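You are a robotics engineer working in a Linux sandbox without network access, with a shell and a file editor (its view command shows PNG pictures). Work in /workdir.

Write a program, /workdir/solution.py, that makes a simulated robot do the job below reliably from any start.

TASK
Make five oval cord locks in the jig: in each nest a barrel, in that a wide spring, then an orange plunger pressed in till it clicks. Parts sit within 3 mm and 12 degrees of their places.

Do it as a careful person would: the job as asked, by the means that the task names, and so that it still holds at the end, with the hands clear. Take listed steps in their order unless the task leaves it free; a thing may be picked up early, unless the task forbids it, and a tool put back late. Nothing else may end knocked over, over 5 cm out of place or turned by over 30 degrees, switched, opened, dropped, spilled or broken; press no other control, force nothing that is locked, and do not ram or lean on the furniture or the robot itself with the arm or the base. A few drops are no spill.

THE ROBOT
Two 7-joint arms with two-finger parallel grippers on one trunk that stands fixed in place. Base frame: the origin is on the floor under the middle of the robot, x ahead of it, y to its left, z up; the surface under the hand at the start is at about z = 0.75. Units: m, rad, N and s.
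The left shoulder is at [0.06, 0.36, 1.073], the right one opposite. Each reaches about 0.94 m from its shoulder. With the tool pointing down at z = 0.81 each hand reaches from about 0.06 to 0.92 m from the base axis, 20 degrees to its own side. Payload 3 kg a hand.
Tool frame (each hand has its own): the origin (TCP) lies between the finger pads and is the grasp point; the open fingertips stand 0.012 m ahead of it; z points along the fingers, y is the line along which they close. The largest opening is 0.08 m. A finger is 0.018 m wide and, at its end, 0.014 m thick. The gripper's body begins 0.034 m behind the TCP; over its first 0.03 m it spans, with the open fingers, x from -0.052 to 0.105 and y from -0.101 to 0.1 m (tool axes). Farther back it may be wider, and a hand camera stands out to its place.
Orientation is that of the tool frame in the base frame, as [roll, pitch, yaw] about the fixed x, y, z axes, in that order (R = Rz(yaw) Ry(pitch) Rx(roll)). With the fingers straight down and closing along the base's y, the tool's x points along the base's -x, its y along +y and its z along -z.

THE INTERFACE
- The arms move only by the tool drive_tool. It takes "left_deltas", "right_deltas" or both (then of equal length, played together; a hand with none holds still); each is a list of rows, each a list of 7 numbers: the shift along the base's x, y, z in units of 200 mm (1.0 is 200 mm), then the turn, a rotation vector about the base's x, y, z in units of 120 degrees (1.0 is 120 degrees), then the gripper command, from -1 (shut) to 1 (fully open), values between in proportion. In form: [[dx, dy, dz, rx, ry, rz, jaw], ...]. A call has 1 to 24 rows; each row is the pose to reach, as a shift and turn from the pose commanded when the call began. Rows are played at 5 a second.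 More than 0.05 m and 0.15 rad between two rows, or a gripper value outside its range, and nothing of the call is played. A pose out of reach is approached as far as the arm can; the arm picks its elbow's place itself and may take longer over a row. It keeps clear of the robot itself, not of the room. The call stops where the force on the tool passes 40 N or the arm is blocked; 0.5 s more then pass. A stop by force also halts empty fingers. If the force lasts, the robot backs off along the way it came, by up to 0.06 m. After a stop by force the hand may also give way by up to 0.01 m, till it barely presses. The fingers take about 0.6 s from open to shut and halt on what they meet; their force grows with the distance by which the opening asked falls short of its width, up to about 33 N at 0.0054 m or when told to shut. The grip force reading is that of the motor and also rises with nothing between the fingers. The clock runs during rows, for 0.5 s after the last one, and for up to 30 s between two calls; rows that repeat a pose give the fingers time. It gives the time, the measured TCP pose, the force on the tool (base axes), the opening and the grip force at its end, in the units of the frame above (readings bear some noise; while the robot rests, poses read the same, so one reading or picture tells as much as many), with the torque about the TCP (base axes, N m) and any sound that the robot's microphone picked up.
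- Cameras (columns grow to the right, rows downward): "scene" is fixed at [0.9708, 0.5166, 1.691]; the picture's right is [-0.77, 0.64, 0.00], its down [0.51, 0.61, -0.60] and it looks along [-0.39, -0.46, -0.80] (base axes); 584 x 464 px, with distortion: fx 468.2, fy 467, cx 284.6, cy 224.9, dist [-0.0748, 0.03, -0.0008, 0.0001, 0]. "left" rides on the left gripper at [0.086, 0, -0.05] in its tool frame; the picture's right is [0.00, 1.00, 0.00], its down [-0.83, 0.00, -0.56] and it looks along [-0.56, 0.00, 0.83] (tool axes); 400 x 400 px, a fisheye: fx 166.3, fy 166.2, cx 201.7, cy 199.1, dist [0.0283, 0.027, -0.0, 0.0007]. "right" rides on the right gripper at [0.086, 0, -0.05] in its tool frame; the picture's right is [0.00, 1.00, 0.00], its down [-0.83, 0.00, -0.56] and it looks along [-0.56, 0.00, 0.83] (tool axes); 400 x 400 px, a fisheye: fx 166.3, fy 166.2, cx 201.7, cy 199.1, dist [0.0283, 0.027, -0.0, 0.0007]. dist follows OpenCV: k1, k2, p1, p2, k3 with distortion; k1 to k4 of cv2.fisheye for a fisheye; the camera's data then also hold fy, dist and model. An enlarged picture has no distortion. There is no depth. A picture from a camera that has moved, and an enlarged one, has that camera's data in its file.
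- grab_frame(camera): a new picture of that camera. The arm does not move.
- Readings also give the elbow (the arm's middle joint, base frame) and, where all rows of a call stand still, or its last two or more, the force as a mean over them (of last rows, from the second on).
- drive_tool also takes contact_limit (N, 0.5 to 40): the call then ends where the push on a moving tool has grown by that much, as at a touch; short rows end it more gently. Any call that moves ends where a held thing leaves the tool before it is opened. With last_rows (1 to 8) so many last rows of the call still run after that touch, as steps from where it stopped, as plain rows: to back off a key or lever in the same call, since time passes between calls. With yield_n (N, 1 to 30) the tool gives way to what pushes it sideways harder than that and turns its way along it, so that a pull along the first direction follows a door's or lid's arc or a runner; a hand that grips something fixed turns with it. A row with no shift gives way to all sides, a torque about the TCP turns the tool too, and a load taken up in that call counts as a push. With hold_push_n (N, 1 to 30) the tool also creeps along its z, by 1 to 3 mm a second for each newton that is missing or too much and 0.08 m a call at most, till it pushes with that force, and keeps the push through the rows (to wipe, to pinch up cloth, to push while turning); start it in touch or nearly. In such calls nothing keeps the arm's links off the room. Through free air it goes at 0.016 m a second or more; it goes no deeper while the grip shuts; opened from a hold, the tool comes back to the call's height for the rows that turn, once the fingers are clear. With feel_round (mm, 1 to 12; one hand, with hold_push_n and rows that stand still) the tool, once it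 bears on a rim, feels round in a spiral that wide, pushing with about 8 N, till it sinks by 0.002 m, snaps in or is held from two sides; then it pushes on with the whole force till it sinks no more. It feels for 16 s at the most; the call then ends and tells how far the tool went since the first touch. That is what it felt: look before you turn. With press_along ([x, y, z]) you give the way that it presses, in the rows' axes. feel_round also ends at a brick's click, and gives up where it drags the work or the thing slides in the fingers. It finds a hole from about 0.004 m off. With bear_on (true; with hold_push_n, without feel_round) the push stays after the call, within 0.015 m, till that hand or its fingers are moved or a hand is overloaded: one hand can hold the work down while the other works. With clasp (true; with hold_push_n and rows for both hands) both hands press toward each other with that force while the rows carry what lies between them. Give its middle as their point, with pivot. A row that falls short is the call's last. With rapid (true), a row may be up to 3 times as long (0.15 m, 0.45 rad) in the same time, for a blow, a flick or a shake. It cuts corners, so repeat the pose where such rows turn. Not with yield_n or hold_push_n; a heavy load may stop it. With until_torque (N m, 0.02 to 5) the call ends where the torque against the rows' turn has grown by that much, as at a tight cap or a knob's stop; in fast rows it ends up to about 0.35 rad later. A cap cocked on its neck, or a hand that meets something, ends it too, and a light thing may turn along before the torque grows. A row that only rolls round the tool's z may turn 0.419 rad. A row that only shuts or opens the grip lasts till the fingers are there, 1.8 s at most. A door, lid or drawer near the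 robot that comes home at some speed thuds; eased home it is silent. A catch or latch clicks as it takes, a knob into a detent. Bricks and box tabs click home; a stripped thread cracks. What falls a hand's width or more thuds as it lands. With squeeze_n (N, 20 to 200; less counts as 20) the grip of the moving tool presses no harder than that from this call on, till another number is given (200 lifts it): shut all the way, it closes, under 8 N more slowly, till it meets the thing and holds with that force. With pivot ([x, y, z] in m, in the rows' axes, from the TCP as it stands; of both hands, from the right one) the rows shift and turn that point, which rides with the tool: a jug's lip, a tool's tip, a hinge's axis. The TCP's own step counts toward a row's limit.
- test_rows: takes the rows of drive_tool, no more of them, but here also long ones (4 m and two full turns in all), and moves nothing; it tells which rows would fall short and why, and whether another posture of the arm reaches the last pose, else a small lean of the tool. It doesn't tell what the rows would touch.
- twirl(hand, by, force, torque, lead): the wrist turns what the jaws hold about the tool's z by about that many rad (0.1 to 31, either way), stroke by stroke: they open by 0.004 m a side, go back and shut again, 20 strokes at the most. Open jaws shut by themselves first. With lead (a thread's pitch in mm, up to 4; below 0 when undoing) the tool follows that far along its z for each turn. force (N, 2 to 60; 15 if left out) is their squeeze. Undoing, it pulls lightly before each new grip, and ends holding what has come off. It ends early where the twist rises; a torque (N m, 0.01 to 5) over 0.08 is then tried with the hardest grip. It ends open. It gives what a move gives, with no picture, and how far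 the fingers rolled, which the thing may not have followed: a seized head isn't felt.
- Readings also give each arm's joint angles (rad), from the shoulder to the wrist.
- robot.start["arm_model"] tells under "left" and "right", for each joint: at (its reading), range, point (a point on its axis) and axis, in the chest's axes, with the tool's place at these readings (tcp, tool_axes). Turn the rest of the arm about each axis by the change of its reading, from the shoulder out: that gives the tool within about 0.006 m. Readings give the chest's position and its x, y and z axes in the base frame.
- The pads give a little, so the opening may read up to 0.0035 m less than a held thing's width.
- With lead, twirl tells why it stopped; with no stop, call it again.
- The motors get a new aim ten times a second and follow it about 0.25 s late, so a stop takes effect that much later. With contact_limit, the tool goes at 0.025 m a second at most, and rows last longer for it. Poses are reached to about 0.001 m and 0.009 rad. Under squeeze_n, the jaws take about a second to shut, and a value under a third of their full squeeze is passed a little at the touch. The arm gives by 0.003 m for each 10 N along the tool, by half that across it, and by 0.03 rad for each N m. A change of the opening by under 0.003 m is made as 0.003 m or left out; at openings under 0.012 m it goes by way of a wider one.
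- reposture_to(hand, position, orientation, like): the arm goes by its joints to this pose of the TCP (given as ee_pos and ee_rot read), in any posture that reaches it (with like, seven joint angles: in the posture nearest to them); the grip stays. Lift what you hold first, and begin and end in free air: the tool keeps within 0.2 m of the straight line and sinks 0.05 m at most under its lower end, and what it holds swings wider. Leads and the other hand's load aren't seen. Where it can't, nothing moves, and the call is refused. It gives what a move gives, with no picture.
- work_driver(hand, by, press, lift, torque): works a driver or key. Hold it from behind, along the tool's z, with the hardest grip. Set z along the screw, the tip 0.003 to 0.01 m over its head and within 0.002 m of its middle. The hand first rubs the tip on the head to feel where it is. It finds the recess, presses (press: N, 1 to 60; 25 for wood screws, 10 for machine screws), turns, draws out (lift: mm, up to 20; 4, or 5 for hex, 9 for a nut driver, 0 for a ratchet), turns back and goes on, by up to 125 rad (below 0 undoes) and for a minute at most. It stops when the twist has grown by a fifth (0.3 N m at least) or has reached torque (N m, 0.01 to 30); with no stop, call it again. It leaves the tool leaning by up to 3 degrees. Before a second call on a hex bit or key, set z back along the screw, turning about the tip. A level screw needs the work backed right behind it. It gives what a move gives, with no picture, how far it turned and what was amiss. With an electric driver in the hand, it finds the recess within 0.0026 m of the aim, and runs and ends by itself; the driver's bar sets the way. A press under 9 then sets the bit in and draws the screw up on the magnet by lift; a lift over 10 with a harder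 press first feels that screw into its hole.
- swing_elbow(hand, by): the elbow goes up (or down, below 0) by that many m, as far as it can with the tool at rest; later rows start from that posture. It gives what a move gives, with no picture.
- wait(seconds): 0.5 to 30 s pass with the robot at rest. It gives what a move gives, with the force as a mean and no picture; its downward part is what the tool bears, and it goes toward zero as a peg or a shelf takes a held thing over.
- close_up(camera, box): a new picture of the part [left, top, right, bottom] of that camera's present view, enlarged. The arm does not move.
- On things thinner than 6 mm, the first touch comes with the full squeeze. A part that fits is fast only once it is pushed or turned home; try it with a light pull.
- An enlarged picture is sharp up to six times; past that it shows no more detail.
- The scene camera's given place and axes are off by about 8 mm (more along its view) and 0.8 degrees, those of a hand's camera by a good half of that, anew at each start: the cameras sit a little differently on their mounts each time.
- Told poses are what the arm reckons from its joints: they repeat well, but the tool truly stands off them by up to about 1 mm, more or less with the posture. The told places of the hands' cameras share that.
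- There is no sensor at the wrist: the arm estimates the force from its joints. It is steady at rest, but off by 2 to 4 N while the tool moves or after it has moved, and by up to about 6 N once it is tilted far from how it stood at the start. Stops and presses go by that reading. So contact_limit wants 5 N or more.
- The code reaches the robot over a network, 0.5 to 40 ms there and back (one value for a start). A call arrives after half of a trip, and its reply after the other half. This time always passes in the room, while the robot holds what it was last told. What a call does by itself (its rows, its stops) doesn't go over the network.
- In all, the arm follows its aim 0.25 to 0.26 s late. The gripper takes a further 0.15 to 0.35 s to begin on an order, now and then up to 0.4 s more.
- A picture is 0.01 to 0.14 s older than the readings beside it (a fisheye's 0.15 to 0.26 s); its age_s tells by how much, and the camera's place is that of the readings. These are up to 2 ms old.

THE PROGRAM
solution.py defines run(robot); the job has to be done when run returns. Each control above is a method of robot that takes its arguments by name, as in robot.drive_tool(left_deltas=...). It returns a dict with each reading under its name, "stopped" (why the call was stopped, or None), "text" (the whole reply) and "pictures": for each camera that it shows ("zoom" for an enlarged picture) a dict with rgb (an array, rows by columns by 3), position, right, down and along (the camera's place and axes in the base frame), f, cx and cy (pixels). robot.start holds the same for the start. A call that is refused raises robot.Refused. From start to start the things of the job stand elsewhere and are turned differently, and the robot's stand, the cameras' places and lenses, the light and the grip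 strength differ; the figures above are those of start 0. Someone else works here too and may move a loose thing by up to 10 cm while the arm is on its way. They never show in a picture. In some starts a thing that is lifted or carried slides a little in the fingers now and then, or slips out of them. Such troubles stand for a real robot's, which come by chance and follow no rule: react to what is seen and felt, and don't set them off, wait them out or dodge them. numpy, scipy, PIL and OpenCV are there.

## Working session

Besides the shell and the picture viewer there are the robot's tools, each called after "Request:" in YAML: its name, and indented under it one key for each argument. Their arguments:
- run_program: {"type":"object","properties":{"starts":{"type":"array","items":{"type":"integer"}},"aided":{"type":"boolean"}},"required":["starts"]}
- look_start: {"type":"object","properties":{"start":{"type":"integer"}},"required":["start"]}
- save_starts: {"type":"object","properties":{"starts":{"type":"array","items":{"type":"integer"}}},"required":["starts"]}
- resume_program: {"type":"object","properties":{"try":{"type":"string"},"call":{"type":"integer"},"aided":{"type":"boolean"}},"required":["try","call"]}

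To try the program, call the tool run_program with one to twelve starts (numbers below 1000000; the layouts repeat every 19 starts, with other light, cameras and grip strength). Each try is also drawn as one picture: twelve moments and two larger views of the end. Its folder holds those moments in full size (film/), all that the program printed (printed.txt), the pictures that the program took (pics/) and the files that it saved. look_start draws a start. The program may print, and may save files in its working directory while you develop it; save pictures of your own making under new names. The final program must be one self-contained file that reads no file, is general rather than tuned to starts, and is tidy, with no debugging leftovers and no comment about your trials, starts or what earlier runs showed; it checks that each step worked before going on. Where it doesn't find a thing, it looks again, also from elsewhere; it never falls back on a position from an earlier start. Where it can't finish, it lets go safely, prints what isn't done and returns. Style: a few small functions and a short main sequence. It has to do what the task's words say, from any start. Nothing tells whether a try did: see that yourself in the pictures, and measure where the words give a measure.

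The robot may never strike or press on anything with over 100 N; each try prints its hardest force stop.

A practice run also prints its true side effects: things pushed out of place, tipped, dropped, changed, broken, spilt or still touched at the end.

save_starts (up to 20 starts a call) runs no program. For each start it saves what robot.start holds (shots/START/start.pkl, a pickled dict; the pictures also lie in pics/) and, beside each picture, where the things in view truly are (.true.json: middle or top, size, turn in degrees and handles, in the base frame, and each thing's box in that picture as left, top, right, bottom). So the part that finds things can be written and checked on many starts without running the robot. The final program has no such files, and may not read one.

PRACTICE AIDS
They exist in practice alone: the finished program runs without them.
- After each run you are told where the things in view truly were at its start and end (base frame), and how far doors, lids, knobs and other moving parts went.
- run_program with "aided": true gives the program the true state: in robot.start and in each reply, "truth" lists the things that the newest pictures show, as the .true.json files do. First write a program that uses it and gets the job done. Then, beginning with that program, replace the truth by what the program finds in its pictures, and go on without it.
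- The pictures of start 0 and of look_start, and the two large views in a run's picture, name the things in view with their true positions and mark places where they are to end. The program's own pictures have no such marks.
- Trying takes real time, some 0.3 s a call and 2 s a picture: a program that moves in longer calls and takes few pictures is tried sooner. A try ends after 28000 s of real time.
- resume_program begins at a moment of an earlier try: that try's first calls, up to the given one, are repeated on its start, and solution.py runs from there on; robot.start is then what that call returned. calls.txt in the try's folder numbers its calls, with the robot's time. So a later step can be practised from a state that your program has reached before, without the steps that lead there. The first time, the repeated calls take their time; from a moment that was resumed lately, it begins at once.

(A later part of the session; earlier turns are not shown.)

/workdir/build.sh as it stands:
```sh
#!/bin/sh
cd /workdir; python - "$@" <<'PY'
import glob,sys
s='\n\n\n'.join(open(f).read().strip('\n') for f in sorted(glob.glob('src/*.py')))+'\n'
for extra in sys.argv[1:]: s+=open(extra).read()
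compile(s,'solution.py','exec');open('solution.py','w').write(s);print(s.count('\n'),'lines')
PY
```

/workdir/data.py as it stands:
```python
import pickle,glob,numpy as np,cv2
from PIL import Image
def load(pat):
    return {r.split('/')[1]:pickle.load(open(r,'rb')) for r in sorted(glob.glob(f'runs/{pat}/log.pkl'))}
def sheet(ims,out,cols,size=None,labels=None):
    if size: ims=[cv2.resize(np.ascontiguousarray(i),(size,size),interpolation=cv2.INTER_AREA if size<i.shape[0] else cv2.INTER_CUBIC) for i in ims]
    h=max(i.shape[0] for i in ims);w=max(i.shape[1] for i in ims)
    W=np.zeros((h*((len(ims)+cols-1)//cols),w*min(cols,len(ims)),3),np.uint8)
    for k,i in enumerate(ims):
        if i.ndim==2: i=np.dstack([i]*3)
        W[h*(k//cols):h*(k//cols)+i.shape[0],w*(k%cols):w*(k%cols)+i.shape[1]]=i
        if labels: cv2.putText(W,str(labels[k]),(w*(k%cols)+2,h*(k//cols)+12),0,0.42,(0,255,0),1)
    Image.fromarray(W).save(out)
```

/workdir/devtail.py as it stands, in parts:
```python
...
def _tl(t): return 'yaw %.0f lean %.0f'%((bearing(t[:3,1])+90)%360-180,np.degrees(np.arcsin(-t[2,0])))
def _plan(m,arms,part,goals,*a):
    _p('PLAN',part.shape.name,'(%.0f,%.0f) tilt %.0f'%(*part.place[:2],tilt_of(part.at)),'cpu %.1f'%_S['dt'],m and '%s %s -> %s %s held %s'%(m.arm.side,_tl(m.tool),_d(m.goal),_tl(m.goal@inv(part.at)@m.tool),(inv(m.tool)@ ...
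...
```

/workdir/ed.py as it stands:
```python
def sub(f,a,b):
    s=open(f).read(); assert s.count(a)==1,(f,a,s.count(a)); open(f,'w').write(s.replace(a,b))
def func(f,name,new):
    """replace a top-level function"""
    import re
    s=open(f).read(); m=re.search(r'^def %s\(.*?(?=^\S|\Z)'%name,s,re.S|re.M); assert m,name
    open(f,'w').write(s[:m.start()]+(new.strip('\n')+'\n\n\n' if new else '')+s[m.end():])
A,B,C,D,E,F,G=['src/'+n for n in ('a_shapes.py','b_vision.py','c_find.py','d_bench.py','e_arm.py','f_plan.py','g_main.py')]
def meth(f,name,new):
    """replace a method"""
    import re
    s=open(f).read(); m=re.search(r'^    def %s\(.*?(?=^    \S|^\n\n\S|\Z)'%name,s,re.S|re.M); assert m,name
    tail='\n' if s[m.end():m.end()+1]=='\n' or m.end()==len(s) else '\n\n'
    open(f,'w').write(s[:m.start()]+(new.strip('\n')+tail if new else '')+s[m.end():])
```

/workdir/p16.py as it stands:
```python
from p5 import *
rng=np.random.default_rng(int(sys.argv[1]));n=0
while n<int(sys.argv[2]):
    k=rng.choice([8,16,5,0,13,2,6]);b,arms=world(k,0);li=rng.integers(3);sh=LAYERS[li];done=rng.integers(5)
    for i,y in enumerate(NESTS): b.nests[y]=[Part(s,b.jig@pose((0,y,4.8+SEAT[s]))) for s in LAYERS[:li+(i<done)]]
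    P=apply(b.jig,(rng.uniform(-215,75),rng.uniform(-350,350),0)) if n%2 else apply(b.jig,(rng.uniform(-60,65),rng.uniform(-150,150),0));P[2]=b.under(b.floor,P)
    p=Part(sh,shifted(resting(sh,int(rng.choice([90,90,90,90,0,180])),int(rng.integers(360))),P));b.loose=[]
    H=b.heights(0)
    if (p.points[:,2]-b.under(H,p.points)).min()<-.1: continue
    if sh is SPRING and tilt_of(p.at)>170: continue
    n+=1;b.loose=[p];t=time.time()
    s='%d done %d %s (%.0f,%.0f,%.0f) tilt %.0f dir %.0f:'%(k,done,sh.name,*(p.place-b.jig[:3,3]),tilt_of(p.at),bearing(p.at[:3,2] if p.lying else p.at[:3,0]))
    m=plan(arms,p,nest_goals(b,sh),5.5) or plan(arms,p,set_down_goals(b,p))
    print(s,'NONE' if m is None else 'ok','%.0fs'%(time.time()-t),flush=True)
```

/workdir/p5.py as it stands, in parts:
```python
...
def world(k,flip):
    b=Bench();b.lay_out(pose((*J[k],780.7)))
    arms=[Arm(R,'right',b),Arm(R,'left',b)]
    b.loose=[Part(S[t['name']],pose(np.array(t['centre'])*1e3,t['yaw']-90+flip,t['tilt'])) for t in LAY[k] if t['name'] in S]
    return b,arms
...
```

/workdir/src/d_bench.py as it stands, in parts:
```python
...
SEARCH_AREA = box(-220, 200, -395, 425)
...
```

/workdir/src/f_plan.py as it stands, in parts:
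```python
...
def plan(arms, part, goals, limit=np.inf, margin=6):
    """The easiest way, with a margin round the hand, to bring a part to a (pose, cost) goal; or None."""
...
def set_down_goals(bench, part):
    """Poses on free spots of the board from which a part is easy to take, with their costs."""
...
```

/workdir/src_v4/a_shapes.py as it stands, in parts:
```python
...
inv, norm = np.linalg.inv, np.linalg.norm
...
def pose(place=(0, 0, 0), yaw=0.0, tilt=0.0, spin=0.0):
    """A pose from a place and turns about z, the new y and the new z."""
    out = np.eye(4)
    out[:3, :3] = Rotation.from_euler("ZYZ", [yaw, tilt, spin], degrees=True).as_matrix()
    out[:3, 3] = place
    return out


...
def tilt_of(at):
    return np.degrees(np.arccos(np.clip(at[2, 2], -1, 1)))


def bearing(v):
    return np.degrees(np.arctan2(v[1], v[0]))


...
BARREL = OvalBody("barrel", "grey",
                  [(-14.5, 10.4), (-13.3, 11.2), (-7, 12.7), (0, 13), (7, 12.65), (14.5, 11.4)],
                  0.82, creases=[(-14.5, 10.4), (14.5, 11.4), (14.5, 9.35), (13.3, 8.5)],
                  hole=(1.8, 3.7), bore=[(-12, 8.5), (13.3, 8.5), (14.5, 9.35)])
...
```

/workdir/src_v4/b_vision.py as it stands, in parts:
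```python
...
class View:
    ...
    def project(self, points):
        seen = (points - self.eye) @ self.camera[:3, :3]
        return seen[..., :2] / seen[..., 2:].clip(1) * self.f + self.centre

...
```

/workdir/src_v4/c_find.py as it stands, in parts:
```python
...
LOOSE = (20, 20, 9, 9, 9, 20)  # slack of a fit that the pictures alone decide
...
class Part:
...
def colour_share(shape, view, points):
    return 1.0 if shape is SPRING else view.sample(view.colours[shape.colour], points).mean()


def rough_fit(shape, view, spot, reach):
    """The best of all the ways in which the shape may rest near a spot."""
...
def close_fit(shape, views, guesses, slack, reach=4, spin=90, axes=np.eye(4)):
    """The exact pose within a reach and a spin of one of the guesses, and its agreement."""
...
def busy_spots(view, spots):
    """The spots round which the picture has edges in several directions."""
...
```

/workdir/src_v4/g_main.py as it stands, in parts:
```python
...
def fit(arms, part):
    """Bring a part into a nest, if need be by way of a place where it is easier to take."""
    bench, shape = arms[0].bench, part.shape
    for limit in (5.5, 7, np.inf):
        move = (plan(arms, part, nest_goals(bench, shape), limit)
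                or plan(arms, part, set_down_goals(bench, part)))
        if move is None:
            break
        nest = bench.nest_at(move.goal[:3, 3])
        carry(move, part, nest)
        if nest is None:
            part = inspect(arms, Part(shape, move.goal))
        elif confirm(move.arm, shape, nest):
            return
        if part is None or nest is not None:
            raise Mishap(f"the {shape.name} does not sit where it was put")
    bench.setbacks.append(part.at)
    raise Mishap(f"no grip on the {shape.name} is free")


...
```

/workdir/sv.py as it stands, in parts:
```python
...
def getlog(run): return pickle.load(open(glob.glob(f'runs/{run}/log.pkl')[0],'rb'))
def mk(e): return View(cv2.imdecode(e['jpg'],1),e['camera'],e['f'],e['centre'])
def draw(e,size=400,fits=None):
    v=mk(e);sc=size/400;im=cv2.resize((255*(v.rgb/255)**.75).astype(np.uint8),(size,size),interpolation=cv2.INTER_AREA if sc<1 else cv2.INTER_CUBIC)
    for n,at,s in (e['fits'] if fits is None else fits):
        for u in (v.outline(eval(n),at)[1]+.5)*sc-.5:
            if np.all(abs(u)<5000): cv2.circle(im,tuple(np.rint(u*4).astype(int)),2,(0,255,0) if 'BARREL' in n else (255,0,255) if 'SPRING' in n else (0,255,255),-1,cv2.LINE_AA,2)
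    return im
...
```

```bash
cd /workdir; python - <<'E'
from ed import *
sub(G,'''                or plan(arms, part, set_down_goals(bench, part)))''',
'''                or plan(arms, part, set_down_goals(bench, part))
                or plan(arms, part, set_down_goals(bench, part), margin=2))''')
E
sed -i 's/or plan(arms,p,set_down_goals(b,p))$/or plan(arms,p,set_down_goals(b,p)) or plan(arms,p,set_down_goals(b,p),margin=2)/' p5.py p16.py
(timeout 560 python p5.py "range(19)" 0 > /tmp/p5.txt 2>&1 &) ; timeout 560 python p16.py 1 120 > /tmp/p16.txt; grep -c ok /tmp/p16.txt; grep NONE /tmp/p16.txt; sleep 60; cat /tmp/p5.txt | cut -c1-230
```

```text
103
8 done 3 spring (37,34,-14) tilt 0 dir -30: NONE 3s
13 done 4 plunger (14,-72,8) tilt 85 dir -58: NONE 2s
5 done 3 plunger (14,-143,-14) tilt 85 dir 176: NONE 3s
5 done 1 plunger (45,-33,-8) tilt 180 dir 170: NONE 3s
2 done 3 spring (48,70,-16) tilt 90 dir -144: NONE 2s
0 done 2 spring (2,-23,8) tilt 0 dir -153: NONE 3s
5 done 2 plunger (18,-75,8) tilt 85 dir 143: NONE 3s
6 done 4 barrel (73,-320,-20) tilt 90 dir -63: NONE 3s
2 done 4 plunger (29,53,14) tilt 180 dir 109: NONE 4s
5 done 3 plunger (-43,-5,-8) tilt 0 dir 128: NONE 7s
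6 done 2 plunger (48,-20,-14) tilt 85 dir 73: NONE 2s
6 done 4 spring (48,-33,-14) tilt 0 dir -165: NONE 3s
13 done 3 plunger (-42,29,-8) tilt 0 dir -66: NONE 6s
2 done 4 spring (51,1,-16) tilt 90 dir 96: NONE 2s
6 done 3 plunger (67,-345,-17) tilt 0 dir 100: NONE 3s
8 done 2 barrel (-28,-64,15) tilt 180 dir 86: NONE 19s
2 done 4 spring (41,-109,-16) tilt 90 dir 62: NONE 2s
0 plunger (-187,-292,-22) tilt 84 dir -106: | r yaw  179 lean   0 -> yaw  105 lean  -0 skew 74 held [ 2. -0.  9.] t85 | r yaw  180 lean -35 -> yaw    0 lean  50 2s
0 plunger (7,-223,-15) tilt 85 dir -33: | r yaw   -3 lean  25 -> yaw -150 lean  25 skew 30 held [9. 1. 5.] t85 | r yaw  180 lean -35 -> yaw    0 lean  50 2s
3 plunger (-182,-169,-18) tilt 114 dir -153: | r yaw   12 lean  25 -> yaw  -13 lean  -3 skew 14 held [-9.  1.  9.] t85 | r yaw  180 lean -35 -> yaw    0 lean  50 2s
4 spring (69,201,-25) tilt 90 dir 163: | l yaw  -17 lean   5 -> yaw   -0 lean   5 t90 | r yaw  180 lean -40 -> yaw    0 lean  40 t10 | l yaw   15 lean   5 -> yaw  -15 lean   5 3s
7 plunger (-183,-304,-19) tilt 114 dir 165: | r yaw  -15 lean  10 -> yaw    0 lean -19 skew 0 held [-13.   0.   6.] t85 | r yaw  180 lean -35 -> yaw    0 lean  50 2s
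7 plunger (-73,-45,-15) tilt 85 dir -109: | l yaw   41 lean   0 -> yaw  -30 lean   0 skew 30 held [-10.   1.  10.] t85 | r yaw  180 lean -35 -> yaw    0 lean  50 2s
8 plunger (-193,-198,-22) tilt 84 dir -44: | r yaw -179 lean   0 -> yaw   45 lean   1 skew 45 held [-5. -1.  9.] t85 | r yaw  180 lean -50 -> yaw    0 lean  35 2s
8 plunger (-86,-102,-15) tilt 85 dir -66: | r yaw  144 lean  -5 -> yaw   30 lean  -5 skew 30 held [-7. -1.  9.] t85 | r yaw  180 lean -50 -> yaw    0 lean  35 2s
8 plunger (-80,-58,-15) tilt 85 dir -61: | r yaw  149 lean   0 -> yaw   30 lean   0 skew 30 held [-6. -1.  9.] t85 | r yaw  180 lean -50 -> yaw    0 lean  35 2s
9 plunger (-188,-302,-22) tilt 84 dir 54: | r yaw   -6 lean   0 -> yaw  120 lean  -0 skew 59 held [-3. -0.  9.] t85 | r yaw  180 lean -50 -> yaw    0 lean  35 2s
9 plunger (-190,-150,-23) tilt 85 dir -48: | r yaw  177 lean  15 -> yaw   45 lean  15 skew 45 held [-2. -1.  8.] t85 | r yaw  180 lean -35 -> yaw    0 lean  50 2s
10 spring (82,272,-25) tilt 90 dir 3: | l yaw -177 lean -15 -> yaw   -0 lean -15 t90 | l yaw    0 lean -40 -> yaw    0 lean  40 t170 | r yaw   75 lean   5 -> yaw   15 lean   5 3s
10 plunger (-185,36,-22) tilt 84 dir -90: NONE 3s
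10 plunger (-191,58,-23) tilt 85 dir 50: | r yaw    5 lean -25 -> yaw  135 lean -25 skew 45 held [ 1. -1. 10.] t85 | r yaw  180 lean -35 -> yaw    0 lean  50 2s
13 spring (71,286,-25) tilt 90 dir 9: | l yaw -171 lean -15 -> yaw    0 lean -15 t90 | r yaw  180 lean -40 -> yaw    0 lean  40 t10 | r yaw   45 lean  15 -> yaw   15 lean  15 3s
14 plunger (-187,-31,-24) tilt 85 dir 104: | l yaw   -1 lean   0 -> yaw   75 lean   0 skew 74 held [-2. -0.  9.] t85 | r yaw  180 lean -35 -> yaw    0 lean  50 2s
15 plunger (-189,-85,-17) tilt 180 dir -164: | l yaw   16 lean  40 -> yaw    0 lean -30 skew 0 held [ 5.  0. 12.] t110 | r yaw  180 lean -35 -> yaw    0 lean  50 2s
```

```bash
cd /workdir; ./build.sh devtail.py
```

```text
1308 lines
```

Request:
run_program:
  starts: [45,26,30,20,21,22,31,34]
  aided: true

```text
start 45: the program ran to its end; ended at 462 s after 227 calls; force stops 0; side effects: none; picture: runs/025_start45/film.png
truly, at the start (base frame, m): oval barrel middle [0.511, -0.241, 0.773], turned -137.0 degrees; wide spring middle [0.5, 0.014, 0.757], turned -25.0 degrees; oval barrel middle [0.644, -0.177, 0.773], turned 64.0 degrees; oval barrel middle [0.536, 0.221, 0.773], turned 145.0 degrees; wide spring middle [0.658, 0.308, 0.757], turned -26.0 degrees; oval barrel middle [0.618, 0.106, 0.773], turned 48.0 degrees; wide spring middle [0.536, 0.072, 0.766], turned 145.0 degrees; oval barrel middle [0.625, -0.106, 0.773], turned -40.0 degrees; wide spring middle [0.62, 0.2, 0.768], turned -39.0 degrees; oval plunger middle [0.502, -0.324, 0.762], turned -105.0 degrees; oval plunger middle [0.612, -0.065, 0.766], turned -19.0 degrees; oval plunger middle [0.617, 0.044, 0.766], turned 96.0 degrees; oval plunger middle [0.636, -0.293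, 0.766], turned 120.0 degrees; oval plunger middle [0.588, -0.197, 0.766], turned -49.0 degrees; cord lock barrel middle [0.736, 0.352, 0.758], turned -149.0 degrees; cord lock plunger middle [0.778, 0.232, 0.754], turned 30.0 degrees
truly, at the end (base frame, m): oval barrel middle [0.685, -0.112, 0.785], turned 91.0 degrees; wide spring middle [0.685, -0.02, 0.781], turned -34.0 degrees; oval barrel middle [0.685, -0.02, 0.785], turned 90.0 degrees; wide spring middle [0.749, 0.093, 0.757], turned 173.0 degrees; oval barrel middle [0.685, -0.067, 0.785], turned 90.0 degrees; wide spring middle [0.658, 0.308, 0.757], turned -26.0 degrees; oval barrel middle [0.684, 0.026, 0.785], turned 90.0 degrees; wide spring middle [0.684, -0.112, 0.781], turned 43.0 degrees; oval barrel middle [0.686, 0.072, 0.785], turned -90.0 degrees; wide spring middle [0.62, 0.2, 0.768], turned -39.0 degrees; oval plunger middle [0.502, -0.325, 0.762], turned -105.0 degrees; oval plunger middle [0.612, -0.065, 0.766], turned -19.0 degrees; oval plunger middle [0.617, 0.044, 0.766], turned 96.0 degrees; oval plunger middle [0.636, -0.293, 0.766], turned 120.0 degrees; oval plunger middle [0.588, -0.197, 0.766], turned -49.0 degrees; cord lock plunger middle [0.783, 0.12, 0.754], turned 10.0 degrees
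Traceback (most recent call last):
  File "solution.py", line 1305, in run
    try: _run(_Robot(robot))
         ~~~~^^^^^^^^^^^^^^^
  File "solution.py", line 1217, in run
    assemble(arms, bench)
    ~~~~~~~~^^^^^^^^^^^^^
  File "solution.py", line 1204, in assemble
    next_step(arms, bench)
    ~~~~~~~~~^^^^^^^^^^^^^
  File "solution.py", line 1186, in next_step
    return fit(arms, choose(arms, bench, next(filter(bench.waiting_for, LAYERS))))
  File "solution.py", line 1127, in fit
    or plan(arms, part, set_down_goals(bench, part), margin=2))
       ~~~~^^^^^^^^^^^^^^^^^^^^^^^^^^^^^^^^^^^^^^^^^^^^^^^^^^^
  File "solution.py", line 1264, in new
    if post: post(r,*a,**k)
             ~~~~^^^^^^^^^^
TypeError: _plan() got an unexpected keyword argument 'margin'

time 459 pics 77 cpu 84

start 26: the program ran to its end; ended at 1282 s after 610 calls; force stops 0; side effects: none; picture: runs/025_start26/film.png
truly, at the start (base frame, m): oval barrel middle [0.511, -0.241, 0.773], turned -137.0 degrees; wide spring middle [0.5, 0.014, 0.757], turned -25.0 degrees; oval barrel middle [0.644, -0.177, 0.773], turned 64.0 degrees; oval barrel middle [0.536, 0.221, 0.773], turned 145.0 degrees; wide spring middle [0.658, 0.308, 0.757], turned -26.0 degrees; oval barrel middle [0.618, 0.106, 0.773], turned 48.0 degrees; wide spring middle [0.536, 0.072, 0.766], turned 145.0 degrees; oval barrel middle [0.625, -0.106, 0.773], turned -40.0 degrees; wide spring middle [0.62, 0.2, 0.768], turned -39.0 degrees; oval plunger middle [0.502, -0.324, 0.762], turned -105.0 degrees; oval plunger middle [0.612, -0.065, 0.766], turned -19.0 degrees; oval plunger middle [0.617, 0.044, 0.766], turned 96.0 degrees; oval plunger middle [0.636, -0.293, 0.766], turned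 120.0 degrees; oval plunger middle [0.588, -0.197, 0.766], turned -49.0 degrees; cord lock barrel middle [0.736, 0.352, 0.758], turned -149.0 degrees; cord lock barrel middle [0.783, 0.281, 0.758], turned 144.0 degrees
truly, at the end (base frame, m): oval barrel middle [0.686, -0.112, 0.785], turned 91.0 degrees; wide spring middle [0.686, -0.111, 0.781], turned -34.0 degrees; oval barrel middle [0.685, -0.02, 0.785], turned 90.0 degrees; oval barrel middle [0.686, -0.066, 0.785], turned 90.0 degrees; wide spring middle [0.686, 0.075, 0.781], turned -126.0 degrees; oval barrel middle [0.685, 0.027, 0.785], turned 91.0 degrees; wide spring middle [0.686, -0.066, 0.781], turned 60.0 degrees; oval barrel middle [0.686, 0.072, 0.785], turned -90.0 degrees; wide spring middle [0.685, 0.026, 0.781], turned -100.0 degrees; oval plunger middle [0.686, -0.112, 0.803], turned 91.0 degrees; oval plunger middle [0.685, 0.027, 0.803], turned 91.0 degrees; oval plunger middle [0.686, 0.072, 0.803], turned 90.0 degrees; oval plunger middle [0.686, -0.066, 0.803], turned 90.0 degrees; oval plunger middle [0.685, -0.02, 0.803], turned 89.0 degrees
Looking again: the plunger has moved.
All five cord locks are made.
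time 1282 pics 173 cpu 175

start 30: the program ran to its end; ended at 606 s after 290 calls; force stops 0; side effects: none; picture: runs/025_start30/film.png
truly, at the start (base frame, m): oval barrel middle [0.518, -0.234, 0.76], turned 97.0 degrees; wide spring middle [0.663, -0.006, 0.766], turned -50.0 degrees; oval barrel middle [0.519, 0.149, 0.76], turned -87.0 degrees; oval barrel middle [0.565, -0.169, 0.773], turned 52.0 degrees; wide spring middle [0.659, 0.213, 0.757], turned -130.0 degrees; oval barrel middle [0.606, 0.04, 0.773], turned -135.0 degrees; wide spring middle [0.579, -0.07, 0.766], turned -169.0 degrees; oval barrel middle [0.52, -0.433, 0.762], turned -97.0 degrees; oval plunger middle [0.736, -0.364, 0.766], turned 7.0 degrees; oval plunger middle [0.652, -0.185, 0.766], turned -62.0 degrees; oval plunger middle [0.678, -0.133, 0.766], turned -131.0 degrees; oval plunger middle [0.685, -0.32, 0.766], turned 127.0 degrees; oval plunger middle [0.611, -0.11, 0.766], turned 125.0 degrees; cord lock barrel middle [0.786, 0.252, 0.758], turned -149.0 degrees; cord lock barrel middle [0.833, 0.181, 0.758], turned 144.0 degrees; cord lock barrel middle [0.826, 0.251, 0.758], turned 106.0 degrees
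truly, at the end (base frame, m): oval barrel middle [0.736, -0.12, 0.785], turned -90.0 degrees; wide spring middle [0.736, -0.166, 0.781], turned -77.0 degrees; oval barrel middle [0.735, -0.166, 0.785], turned -89.0 degrees; wide spring middle [0.797, 0.005, 0.757], turned -83.0 degrees; oval barrel middle [0.735, -0.074, 0.785], turned -89.0 degrees; wide spring middle [0.659, 0.213, 0.757], turned -130.0 degrees; oval barrel middle [0.735, -0.028, 0.785], turned 90.0 degrees; wide spring middle [0.735, -0.211, 0.781], turned 133.0 degrees; oval barrel middle [0.735, -0.211, 0.785], turned 91.0 degrees; wide spring middle [0.781, 0.062, 0.766], turned 140.0 degrees; oval plunger middle [0.736, -0.364, 0.766], turned 7.0 degrees; oval plunger middle [0.652, -0.185, 0.766], turned -62.0 degrees; oval plunger middle [0.678, -0.133, 0.766], turned -131.0 degrees; oval plunger middle [0.685, -0.32, 0.766], turned 127.0 degrees; oval plunger middle [0.611, -0.11, 0.766], turned 125.0 degrees; cord lock plunger middle [0.827, -0.038, 0.754], turned -98.0 degrees
Traceback (most recent call last):
  File "solution.py", line 1305, in run
    try: _run(_Robot(robot))
         ~~~~^^^^^^^^^^^^^^^
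  File "solution.py", line 1217, in run
    assemble(arms, bench)
    ~~~~~~~~^^^^^^^^^^^^^
  File "solution.py", line 1204, in assemble
    next_step(arms, bench)
    ~~~~~~~~~^^^^^^^^^^^^^
  File "solution.py", line 1186, in next_step
    return fit(arms, choose(arms, bench, next(filter(bench.waiting_for, LAYERS))))
  File "solution.py", line 1127, in fit
    or plan(arms, part, set_down_goals(bench, part), margin=2))
       ~~~~^^^^^^^^^^^^^^^^^^^^^^^^^^^^^^^^^^^^^^^^^^^^^^^^^^^
  File "solution.py", line 1264, in new
    if post: post(r,*a,**k)
             ~~~~^^^^^^^^^^
TypeError: _plan() got an unexpected keyword argument 'margin'

time 606 pics 87 cpu 100

start 20: the program ran to its end; ended at 1333 s after 633 calls; force stops 0; side effects: none; picture: runs/025_start20/film.png
truly, at the start (base frame, m): oval barrel middle [0.536, 0.117, 0.773], turned 71.0 degrees; wide spring middle [0.486, 0.02, 0.756], turned 83.0 degrees; oval barrel middle [0.695, 0.216, 0.775], turned 17.0 degrees; wide spring middle [0.634, -0.039, 0.766], turned -158.0 degrees; oval barrel middle [0.57, -0.068, 0.773], turned -137.0 degrees; wide spring middle [0.544, 0.309, 0.757], turned -11.0 degrees; oval barrel middle [0.532, 0.173, 0.773], turned -165.0 degrees; wide spring middle [0.526, -0.052, 0.766], turned 21.0 degrees; oval barrel middle [0.618, -0.156, 0.773], turned 127.0 degrees; wide spring middle [0.708, 0.145, 0.766], turned 148.0 degrees; oval plunger middle [0.624, 0.076, 0.766], turned 113.0 degrees; oval plunger middle [0.654, -0.199, 0.766], turned -153.0 degrees; oval plunger middle [0.62, -0.099, 0.766], turned -69.0 degrees; oval plunger middle [0.614, -0.293, 0.766], turned -136.0 degrees; oval plunger middle [0.582, -0.198, 0.766], turned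 -65.0 degrees; nest jig middle [0.685, -0.02, 0.77], turned -90.0 degrees
truly, at the end (base frame, m): oval barrel middle [0.686, 0.025, 0.785], turned 90.0 degrees; wide spring middle [0.685, -0.021, 0.781], turned 143.0 degrees; oval barrel middle [0.685, -0.021, 0.785], turned -90.0 degrees; oval barrel middle [0.686, -0.067, 0.785], turned 90.0 degrees; wide spring middle [0.686, 0.073, 0.781], turned -100.0 degrees; oval barrel middle [0.685, 0.073, 0.785], turned 90.0 degrees; wide spring middle [0.685, -0.112, 0.781], turned -87.0 degrees; oval barrel middle [0.685, -0.112, 0.785], turned 90.0 degrees; wide spring middle [0.685, 0.025, 0.781], turned -179.0 degrees; oval plunger middle [0.685, 0.073, 0.803], turned 91.0 degrees; oval plunger middle [0.685, -0.021, 0.803], turned 91.0 degrees; oval plunger middle [0.686, 0.025, 0.803], turned 88.0 degrees; oval plunger middle [0.685, -0.112, 0.803], turned 86.0 degrees; oval plunger middle [0.686, -0.067, 0.803], turned 93.0 degrees
Looking again: the spring has moved.
Looking again: the right hand did not arrive (out of reach).
All five cord locks are made.
time 1333 pics 188 cpu 216

start 21: the program ran to its end; ended at 987 s after 483 calls; force stops 0; side effects: none; picture: runs/025_start21/film.png
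truly, at the start (base frame, m): oval barrel middle [0.724, -0.028, 0.773], turned -29.0 degrees; wide spring middle [0.718, -0.151, 0.766], turned 146.0 degrees; oval barrel middle [0.779, 0.156, 0.775], turned -168.0 degrees; wide spring middle [0.659, -0.081, 0.766], turned 60.0 degrees; oval barrel middle [0.63, -0.138, 0.773], turned -66.0 degrees; wide spring middle [0.779, 0.29, 0.757], turned 43.0 degrees; oval barrel middle [0.628, -0.192, 0.773], turned 142.0 degrees; wide spring middle [0.602, 0.081, 0.757], turned -46.0 degrees; oval barrel middle [0.615, -0.33, 0.773], turned -100.0 degrees; wide spring middle [0.835, 0.063, 0.766], turned -176.0 degrees; oval plunger middle [0.769, -0.314, 0.766], turned -143.0 degrees; oval plunger middle [0.697, -0.281, 0.766], turned 118.0 degrees; oval plunger middle [0.63, 0.027, 0.766], turned 102.0 degrees; oval plunger middle [0.702, -0.204, 0.766], turned -138.0 degrees; oval plunger middle [0.732, -0.101, 0.766], turned -92.0 degrees; cord lock barrel middle [0.836, 0.302, 0.758], turned -149.0 degrees
truly, at the end (base frame, m): oval barrel middle [0.786, -0.024, 0.785], turned -89.0 degrees; oval barrel middle [0.786, 0.022, 0.785], turned -90.0 degrees; wide spring middle [0.785, -0.116, 0.781], turned 27.0 degrees; oval barrel middle [0.785, -0.071, 0.785], turned -90.0 degrees; wide spring middle [0.785, -0.024, 0.781], turned -24.0 degrees; oval barrel middle [0.785, -0.116, 0.785], turned 91.0 degrees; oval barrel middle [0.785, -0.161, 0.785], turned -89.0 degrees; wide spring middle [0.785, 0.022, 0.781], turned 173.0 degrees; oval plunger middle [0.785, -0.161, 0.803], turned 91.0 degrees; oval plunger middle [0.785, -0.071, 0.803], turned 90.0 degrees; oval plunger middle [0.786, 0.022, 0.803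], turned 90.0 degrees; oval plunger middle [0.785, -0.116, 0.803], turned 89.0 degrees; oval plunger middle [0.786, -0.024, 0.803], turned 90.0 degrees
All five cord locks are made.
time 987 pics 142 cpu 127

start 22: the program ran to its end; ended at 1089 s after 534 calls; force stops 0; side effects: none; picture: runs/025_start22/film.png
truly, at the start (base frame, m): oval barrel middle [0.531, 0.16, 0.76], turned -83.0 degrees; wide spring middle [0.574, 0.067, 0.766], turned 108.0 degrees; oval barrel middle [0.749, 0.138, 0.775], turned -102.0 degrees; oval barrel middle [0.674, 0.018, 0.773], turned -82.0 degrees; wide spring middle [0.625, 0.241, 0.766], turned 85.0 degrees; oval barrel middle [0.647, -0.115, 0.773], turned 174.0 degrees; wide spring middle [0.609, -0.106, 0.766], turned -132.0 degrees; oval barrel middle [0.642, 0.062, 0.773], turned 167.0 degrees; wide spring middle [0.569, -0.133, 0.766], turned -27.0 degrees; oval plunger middle [0.578, -0.314, 0.766], turned 145.0 degrees; oval plunger middle [0.603, -0.257, 0.766], turned -97.0 degrees; oval plunger middle [0.575, -0.19, 0.766], turned -90.0 degrees; oval plunger middle [0.553, -0.239, 0.763], turned -63.0 degrees; oval plunger middle [0.538, -0.072, 0.757], turned 161.0 degrees; cord lock board middle [0.675, -0.07, 0.759], turned -90.0 degrees; nest jig middle [0.735, -0.07, 0.77], turned -90.0 degrees
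truly, at the end (base frame, m): oval barrel middle [0.735, -0.115, 0.785], turned 90.0 degrees; wide spring middle [0.735, 0.022, 0.781], turned 117.0 degrees; oval barrel middle [0.735, -0.023, 0.785], turned -90.0 degrees; oval barrel middle [0.735, -0.07, 0.785], turned -90.0 degrees; wide spring middle [0.736, -0.023, 0.781], turned -21.0 degrees; oval barrel middle [0.735, -0.162, 0.785], turned 85.0 degrees; wide spring middle [0.735, -0.116, 0.781], turned -172.0 degrees; oval barrel middle [0.735, 0.022, 0.785], turned 90.0 degrees; oval plunger middle [0.735, -0.162, 0.803], turned 90.0 degrees; oval plunger middle [0.735, -0.115, 0.803], turned 90.0 degrees; oval plunger middle [0.735, -0.023, 0.803], turned 90.0 degrees; oval plunger middle [0.735, -0.07, 0.803], turned 89.0 degrees; oval plunger middle [0.735, 0.022, 0.803], turned -90.0 degrees
All five cord locks are made.
time 1088 pics 153 cpu 129

start 31: the program ran to its end; ended at 1097 s after 372 calls; force stops 0; side effects: none; picture: runs/025_start31/film.png
truly, at the start (base frame, m): oval barrel middle [0.578, -0.084, 0.762], turned -83.0 degrees; wide spring middle [0.823, 0.114, 0.766], turned -154.0 degrees; oval barrel middle [0.861, 0.167, 0.76], turned 96.0 degrees; wide spring middle [0.659, 0.017, 0.766], turned -156.0 degrees; oval barrel middle [0.726, -0.118, 0.773], turned -41.0 degrees; wide spring middle [0.706, 0.27, 0.757], turned -134.0 degrees; oval barrel middle [0.616, -0.189, 0.773], turned 38.0 degrees; wide spring middle [0.741, 0.151, 0.768], turned 35.0 degrees; oval barrel middle [0.641, -0.14, 0.773], turned -49.0 degrees; wide spring middle [0.639, -0.012, 0.766], turned -97.0 degrees; oval plunger middle [0.694, -0.274, 0.766], turned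 59.0 degrees; oval plunger middle [0.763, -0.293, 0.766], turned 36.0 degrees; oval plunger middle [0.65, -0.068, 0.766], turned 53.0 degrees; oval plunger middle [0.625, -0.366, 0.766], turned 172.0 degrees; oval plunger middle [0.585, -0.267, 0.757], turned 14.0 degrees; cord lock board middle [0.725, -0.07, 0.759], turned -90.0 degrees
truly, at the end (base frame, m): oval barrel middle [0.785, 0.021, 0.785], turned 90.0 degrees; wide spring middle [0.823, 0.114, 0.766], turned -154.0 degrees; oval barrel middle [0.861, 0.167, 0.76], turned 96.0 degrees; wide spring middle [0.659, 0.017, 0.766], turned -156.0 degrees; oval barrel middle [0.786, -0.024, 0.785], turned -89.0 degrees; oval barrel middle [0.786, -0.161, 0.785], turned -90.0 degrees; wide spring middle [0.741, 0.151, 0.768], turned 35.0 degrees; oval barrel middle [0.786, -0.07, 0.785], turned -89.0 degrees; wide spring middle [0.639, -0.012, 0.766], turned -97.0 degrees; oval plunger middle [0.694, -0.274, 0.766], turned 59.0 degrees; oval plunger middle [0.763, -0.293, 0.766], turned 36.0 degrees; oval plunger middle [0.65, -0.068, 0.766], turned 53.0 degrees; oval plunger middle [0.625, -0.366, 0.766], turned 172.0 degrees; oval plunger middle [0.585, -0.267, 0.757], turned 14.0 degrees; cord lock barrel middle [0.836, 0.302, 0.758], turned -149.0 degrees; cord lock barrel middle [0.883, 0.231, 0.758], turned 144.0 degrees
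Looking again: no barrel is in sight.
Looking again: no barrel is in sight.
Looking again: no barrel is in sight.
Looking again: no barrel is in sight.
Looking again: no barrel is in sight.
Looking again: no barrel is in sight.
aborted
time 1097 pics 152 cpu 429

start 34: the program ran to its end; ended at 1010 s after 491 calls; force stops 0; side effects: none; picture: runs/025_start34/film.png
truly, at the start (base frame, m): oval barrel middle [0.615, 0.059, 0.773], turned -119.0 degrees; wide spring middle [0.829, 0.092, 0.766], turned -95.0 degrees; oval barrel middle [0.701, 0.025, 0.773], turned 23.0 degrees; wide spring middle [0.614, 0.168, 0.766], turned -163.0 degrees; oval barrel middle [0.741, 0.101, 0.775], turned -163.0 degrees; wide spring middle [0.683, 0.279, 0.757], turned 60.0 degrees; oval barrel middle [0.726, -0.15, 0.773], turned -13.0 degrees; wide spring middle [0.63, 0.023, 0.766], turned 98.0 degrees; oval barrel middle [0.698, -0.254, 0.773], turned 114.0 degrees; wide spring middle [0.834, 0.176, 0.766], turned 49.0 degrees; oval plunger middle [0.731, -0.324, 0.766], turned 111.0 degrees; oval plunger middle [0.689, -0.306, 0.766], turned -89.0 degrees; oval plunger middle [0.619, -0.227, 0.766], turned -44.0 degrees; oval plunger middle [0.596, -0.155, 0.764], turned -74.0 degrees; oval plunger middle [0.625, -0.086, 0.766], turned -126.0 degrees; cord lock board middle [0.725, -0.07, 0.759], turned -90.0 degrees
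truly, at the end (base frame, m): oval barrel middle [0.786, 0.022, 0.785], turned -90.0 degrees; wide spring middle [0.785, 0.022, 0.781], turned -90.0 degrees; oval barrel middle [0.785, -0.069, 0.785], turned -90.0 degrees; oval barrel middle [0.786, -0.024, 0.785], turned 91.0 degrees; oval barrel middle [0.786, -0.116, 0.785], turned -90.0 degrees; oval barrel middle [0.785, -0.161, 0.785], turned 90.0 degrees; wide spring middle [0.786, -0.024, 0.781], turned 38.0 degrees; oval plunger middle [0.785, -0.161, 0.803], turned 91.0 degrees; oval plunger middle [0.786, -0.116, 0.803], turned 92.0 degrees; oval plunger middle [0.785, -0.069, 0.803], turned 90.0 degrees; oval plunger middle [0.786, -0.024, 0.803], turned 91.0 degrees; oval plunger middle [0.786, 0.022, 0.803], turned 90.0 degrees
All five cord locks are made.
time 1010 pics 142 cpu 119
```

```bash
cd /workdir; sed -i 's/def _plan(m,arms,part,goals,\*a):/def _plan(m,arms,part,goals,*a,**k):/; s/_p(.PLAN.,part.shape.name,/_p("PLAN"+" TIGHT"*len(k),part.shape.name,/' devtail.py; grep 'SURVEY\|MISHAP\|inspect' runs/025_start31/log.txt | cut -c1-330; cat > q6.py <<'E'
from sv import *
L=getlog(sys.argv[1]);P=np.array(eval(sys.argv[2]),float);I=[]
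for i,e in enumerate(L):
    cam=e['camera'];s=(P-cam[:3,3])@cam[:3,:3];u=s[:2]/s[2]*e['f']+e['centre']
    if s[2]>0 and (u>5).all() and (u<395).all(): print(i,e['tag'],u.round(),'scale %.2f'%(e['f']/s[2]));I.append(i)
sheet([draw(L[i],400,[]) for i in I[:12]],'pics/a.png',4,labels=[str(i) for i in I[:12]])
E
python q6.py 025_start31 "(861,167,760)"
```

```text
 116.5 SURVEY cpu 38 b0.72(726,-119) b0.70(641,-142) b0.63(577,-85) b0.61(615,-190) p0.78(693,-275) p0.76(624,-366) p0.72(584,-267) p0.71(762,-294) p0.70(650,-69) s0.74(741,151) s0.70(656,18) s0.69(638,-13) s0.65(704,269) s0.61(823,114) s0.43(761,51)
 129.2   fit #22 inspect BARREL 0.73 [ 614.9 -189.3  773.3] yaw -144 tilt 1 err [-1.1 -0.3  0.3] yaw -2 tilt 1
 177.0   fit #30 inspect BARREL 0.73 [ 640.4 -140.4  773.2] yaw 131 tilt 0 err [-0.6 -0.4  0.2] yaw -0 tilt 0
 221.4   fit #38 inspect BARREL 0.73 [ 725.5 -118.5  773. ] yaw 139 tilt 0 err [-0.5 -0.5 -0. ] yaw -0 tilt 0
 263.8   fit #46 inspect BARREL 0.69 [577.5 -84.9 761.7] yaw 97 tilt 92 err [-0.5 -0.9 -0.3] yaw -0 tilt 0
 263.8   fit #46 inspect BARREL 0.60 [577.5 -84.9 761.9] yaw 92 tilt 91 err [-0.5 -0.9 -0.1] yaw -5 tilt -1
 306.9   fit #50 inspect BARREL 0.68 [694.5 -31.5 773.6] yaw -151 tilt 1 err [-0.5 -0.5  0.6] yaw 1 tilt 1
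 346.3 MISHAP no barrel is in sight
 422.5 SURVEY cpu 38 b0.45(856,167) p0.77(762,-294) p0.76(694,-275) p0.75(649,-68) p0.74(584,-267) p0.68(625,-367) s0.78(740,151) s0.64(639,-13) s0.62(705,269) s0.60(822,114) s0.59(656,19) s0.43(749,-190) s0.43(761,-191) s0.42(957,53) s0.42(750,46) s0.40(907,193)
 440.9 MISHAP no barrel is in sight
 547.3 SURVEY cpu 56 b0.45(853,170) b0.42(927,274) b0.42(828,-211) b0.42(550,-329) p0.77(624,-366) p0.76(761,-293) p0.74(649,-68) p0.74(584,-267) p0.74(694,-275) s0.68(740,151) s0.62(705,270) s0.60(656,18) s0.60(637,-13) s0.53(764,47) s0.49(824,114) s0.48(765,-190) s0.47(775,56) s0.45(813,-190) s0.42(799,-191) s0.41(946,251) s0.
 593.6 MISHAP no barrel is in sight
 691.4 SURVEY cpu 49 b0.46(797,-184) p0.75(694,-275) p0.74(761,-294) p0.73(652,-69) p0.73(625,-366) p0.69(584,-267) s0.71(740,151) s0.70(656,18) s0.66(637,-14) s0.63(704,270) s0.52(824,115) s0.44(763,49) s0.40(908,192) s0.40(992,280)
 704.4 MISHAP no barrel is in sight
 809.5 SURVEY cpu 54 b0.44(928,274) b0.42(927,135) b0.42(855,168) p0.76(762,-293) p0.76(694,-275) p0.74(625,-366) p0.73(649,-68) p0.73(585,-267) s0.71(740,151) s0.63(637,-13) s0.62(704,269) s0.59(823,114) s0.57(656,18) s0.49(763,-190) s0.42(762,51) s0.42(748,-191)
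 842.6 MISHAP no barrel is in sight
 946.5 SURVEY cpu 56 b0.48(546,-174) b0.44(857,167) b0.43(546,-72) b0.41(920,155) p0.76(694,-275) p0.75(584,-267) p0.75(649,-68) p0.74(763,-294) p0.69(625,-367) s0.75(740,151) s0.61(703,270) s0.61(638,-13) s0.54(823,114) s0.53(765,-191) s0.53(656,18) s0.45(764,46) s0.41(957,52) s0.41(775,54) s0.41(940,10) s0.40(814,-191)
 983.5 MISHAP no barrel is in sight
1077.6 SURVEY cpu 46 b0.43(929,274) p0.77(694,-275) p0.73(584,-267) p0.73(761,-293) p0.72(624,-367) p0.68(650,-68) s0.73(740,151) s0.67(639,-13) s0.65(656,18) s0.61(704,269) s0.53(823,114) s0.42(762,-190)
1096.9 MISHAP no barrel is in sight
0 find_jig/set_up [233. 219.] scale 0.20
7 calibrate/set_up [202. 273.] scale 2.08
12 watch/survey [ 65. 303.] scale 1.46
14 watch/survey [300. 294.] scale 1.51
58 watch/survey [ 81. 290.] scale 1.48
60 watch/survey [311. 290.] scale 1.49
69 watch/inspect [195. 211.] scale 2.54
71 watch/survey [ 59. 282.] scale 1.53
72 watch/survey [16. 80.] scale 2.02
74 watch/survey [296. 279.] scale 1.53
75 watch/survey [326.  80.] scale 2.01
84 watch/inspect [188. 209.] scale 2.51
89 watch/survey [ 49. 303.] scale 1.44
90 watch/survey [13. 80.] scale 2.01
92 watch/survey [281. 291.] scale 1.49
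93 watch/survey [324.  81.] scale 1.98
104 watch/survey [ 63. 290.] scale 1.49
105 watch/survey [14. 78.] scale 2.04
107 watch/survey [292. 289.] scale 1.48
108 watch/survey [329.  79.] scale 2.00
118 watch/inspect [290.  29.] scale 2.81
119 watch/inspect [193. 209.] scale 2.52
121 watch/survey [ 76. 280.] scale 1.52
122 watch/survey [17. 80.] scale 2.00
124 watch/survey [310. 281.] scale 1.52
125 watch/survey [326.  80.] scale 1.98
135 watch/inspect [194. 209.] scale 2.56
138 watch/survey [ 67. 300.] scale 1.43
139 watch/survey [14. 82.] scale 2.02
141 watch/survey [296. 288.] scale 1.48
142 watch/survey [327.  78.] scale 1.96
```

View /workdir/pics/a.png

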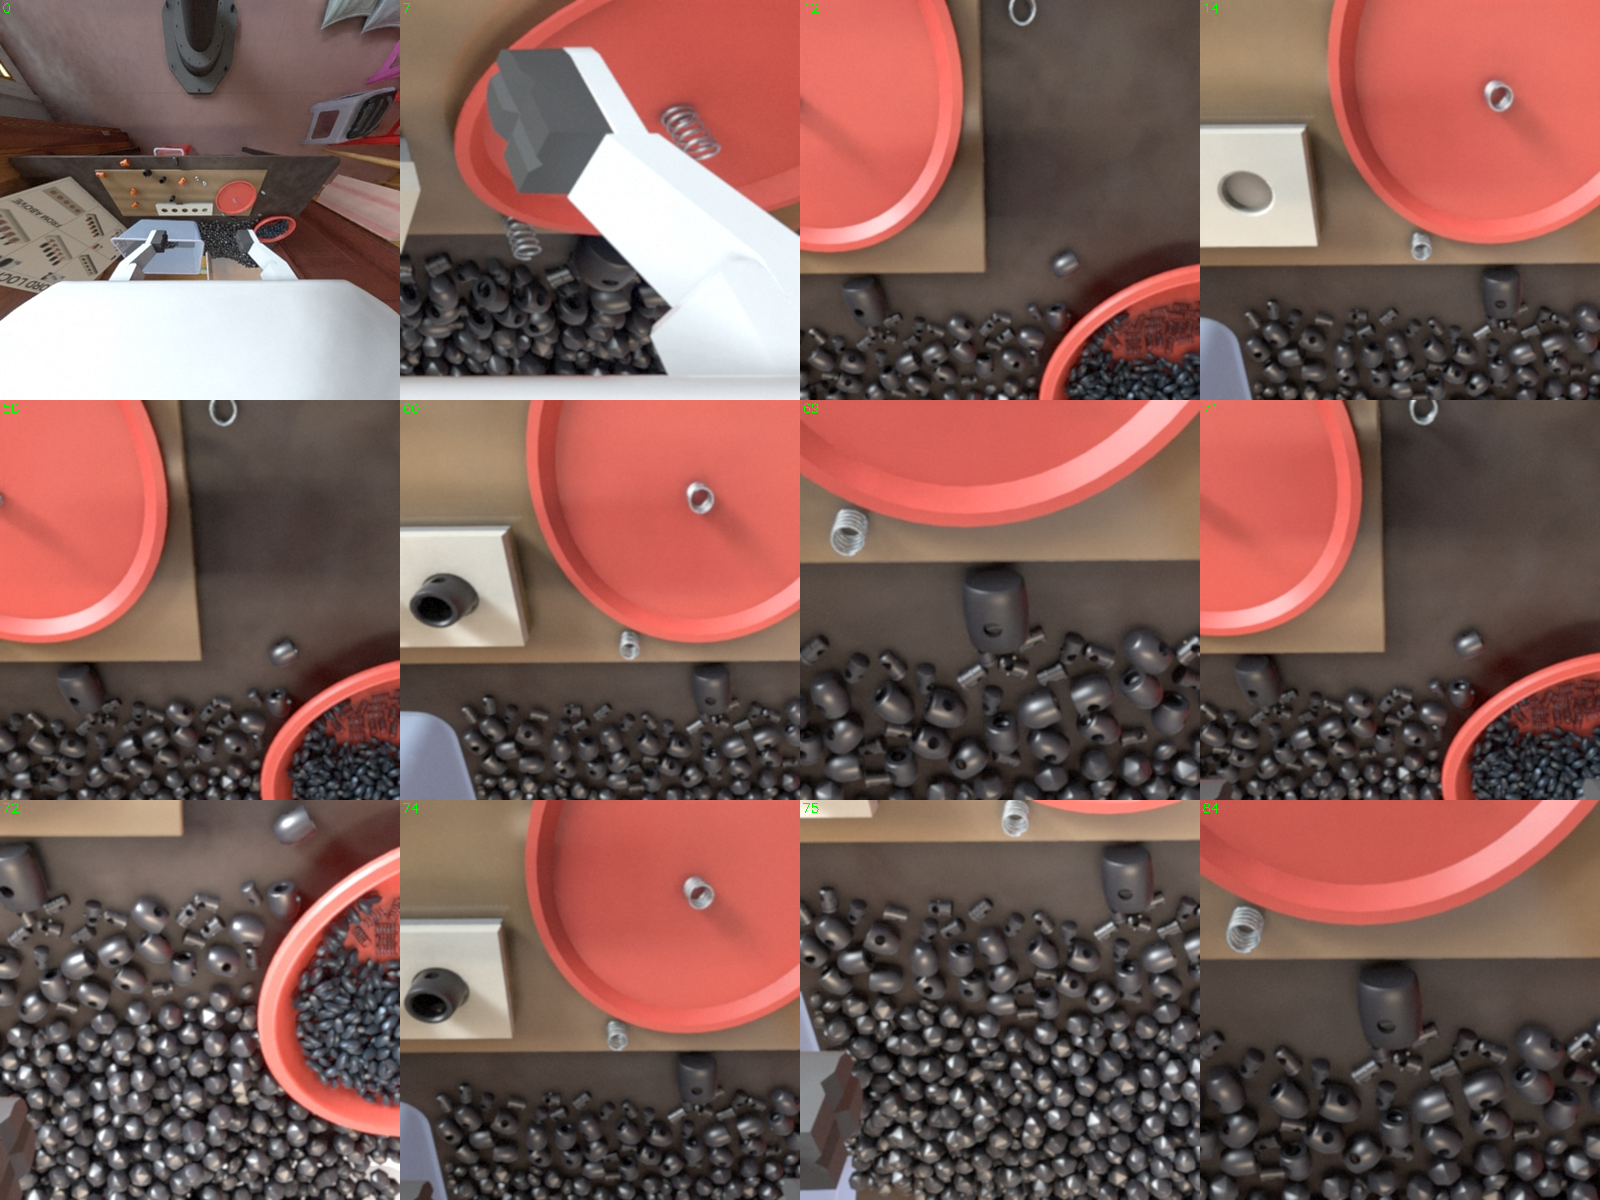

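```bash
cd /workdir; cat > q7.py <<'E'
from p5 import *
L=getlog('025_start31');b,arms=world(12,0)
P=np.array([861,167,760.]);ims=[]
for i in (12,14,60,69,75,84,119,135):
    v=mk(L[i]);true=pose(P,6,90)
    at,s=close_fit(BARREL,[v],[true],LOOSE,spin=20)
    core=(Part(BARREL,at).points+at[:3,3])/2
    spots=b.spots(SEARCH_AREA,30);spots=spots[norm((spots-P)[:,:2],axis=1)<32];busy=busy_spots(v,spots)
    print(i,'grain %.1f'%v.grain,'true %.2f'%s,at[:3,3],'colour %.2f'%colour_share(BARREL,v,core),len(spots),len(busy))
    F=[rough_fit(BARREL,v,sp,17) for sp in busy]
    for sp,p in zip(busy,F): print('    ',sp,'%.2f'%p.score,p.place,'tilt %.0f dir %.0f'%(tilt_of(p.at),bearing(p.at[:3,2])))
    p=min(F,key=lambda p:norm(p.place-P))
    u=v.project(P).astype(int)*3;im=draw(L[i],1200,[('BARREL',p.at,0)]);im=np.pad(im,[(200,),(200,),(0,)]);ims.append(im[u[1]:u[1]+400,u[0]:u[0]+400].copy())
sheet(ims,'pics/a.png',4)
E
python q7.py
```

```text
12 grain 3.1 true 0.39 [851.94 172.4  770.45] colour 1.00 3 3
     [835.  165.  758.7] 0.35 [849.76 174.1  775.44] tilt 86 dir -173
     [865. 165. 750.] 0.30 [856.44 165.98 762.49] tilt 86 dir -180
     [865. 195. 750.] 0.24 [856.1  183.65 762.87] tilt 90 dir -6
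14 grain 3.3 true 0.46 [850.39 163.25 772.58] colour 1.00 3 3
     [835.  165.  758.7] 0.34 [849.5  162.52 774.43] tilt 88 dir -171
     [865. 165. 750.] 0.36 [853.3  164.25 768.99] tilt 86 dir -176
     [865. 195. 750.] 0.36 [851.02 192.61 762.11] tilt 100 dir -83
60 grain 3.4 true 0.45 [852.56 164.66 768.34] colour 1.00 3 3
     [835.  165.  758.7] 0.35 [849.53 163.72 772.74] tilt 90 dir -169
     [865. 165. 750.] 0.35 [854.04 165.12 765.79] tilt 93 dir -171
     [865. 195. 750.] 0.25 [890.42 205.77 762.54] tilt 3 dir 44
69 grain 3.4 true 0.55 [860.78 167.36 759.34] colour 1.00 3 3
     [835.  165.  758.7] 0.36 [851.66 165.87 771.57] tilt 91 dir -176
     [865. 165. 750.] 0.36 [853.31 166.04 769.59] tilt 87 dir -176
     [865. 195. 750.] 0.26 [853.19 193.73 759.63] tilt 87 dir 97
75 grain 6.9 true 0.47 [860.68 167.44 759.31] colour 1.00 3 3
     [835.  165.  758.7] 0.36 [851.43 165.11 772.  ] tilt 86 dir -174
     [865. 165. 750.] 0.35 [851.97 165.27 771.19] tilt 87 dir -173
     [865. 195. 750.] 0.27 [851.61 191.3  761.96] tilt 89 dir -91
84 grain 3.3 true 0.54 [860.43 167.59 759.01] colour 1.00 3 3
     [835.  165.  758.7] 0.35 [852.02 166.15 770.11] tilt 90 dir -177
     [865. 165. 750.] 0.46 [852.56 166.19 768.87] tilt 96 dir 3
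     [865. 195. 750.] 0.29 [848.36 191.69 763.05] tilt 91 dir -89
119 grain 3.3 true 0.51 [860.22 167.27 759.47] colour 1.00 3 3
     [835.  165.  758.7] 0.36 [851.   165.68 771.61] tilt 93 dir -175
     [865. 165. 750.] 0.34 [853.41 165.89 768.7 ] tilt 86 dir -177
     [865. 195. 750.] 0.25 [847.7  191.62 764.31] tilt 92 dir -89
135 grain 3.4 true 0.53 [861.08 167.5  758.82] colour 1.00 3 3
     [835.  165.  758.7] 0.38 [851.12 165.81 771.92] tilt 95 dir -175
     [865. 165. 750.] 0.29 [855.85 167.64 765.78] tilt 89 dir -170
     [865. 195. 750.] 0.24 [848.68 191.56 763.29] tilt 91 dir -88
```

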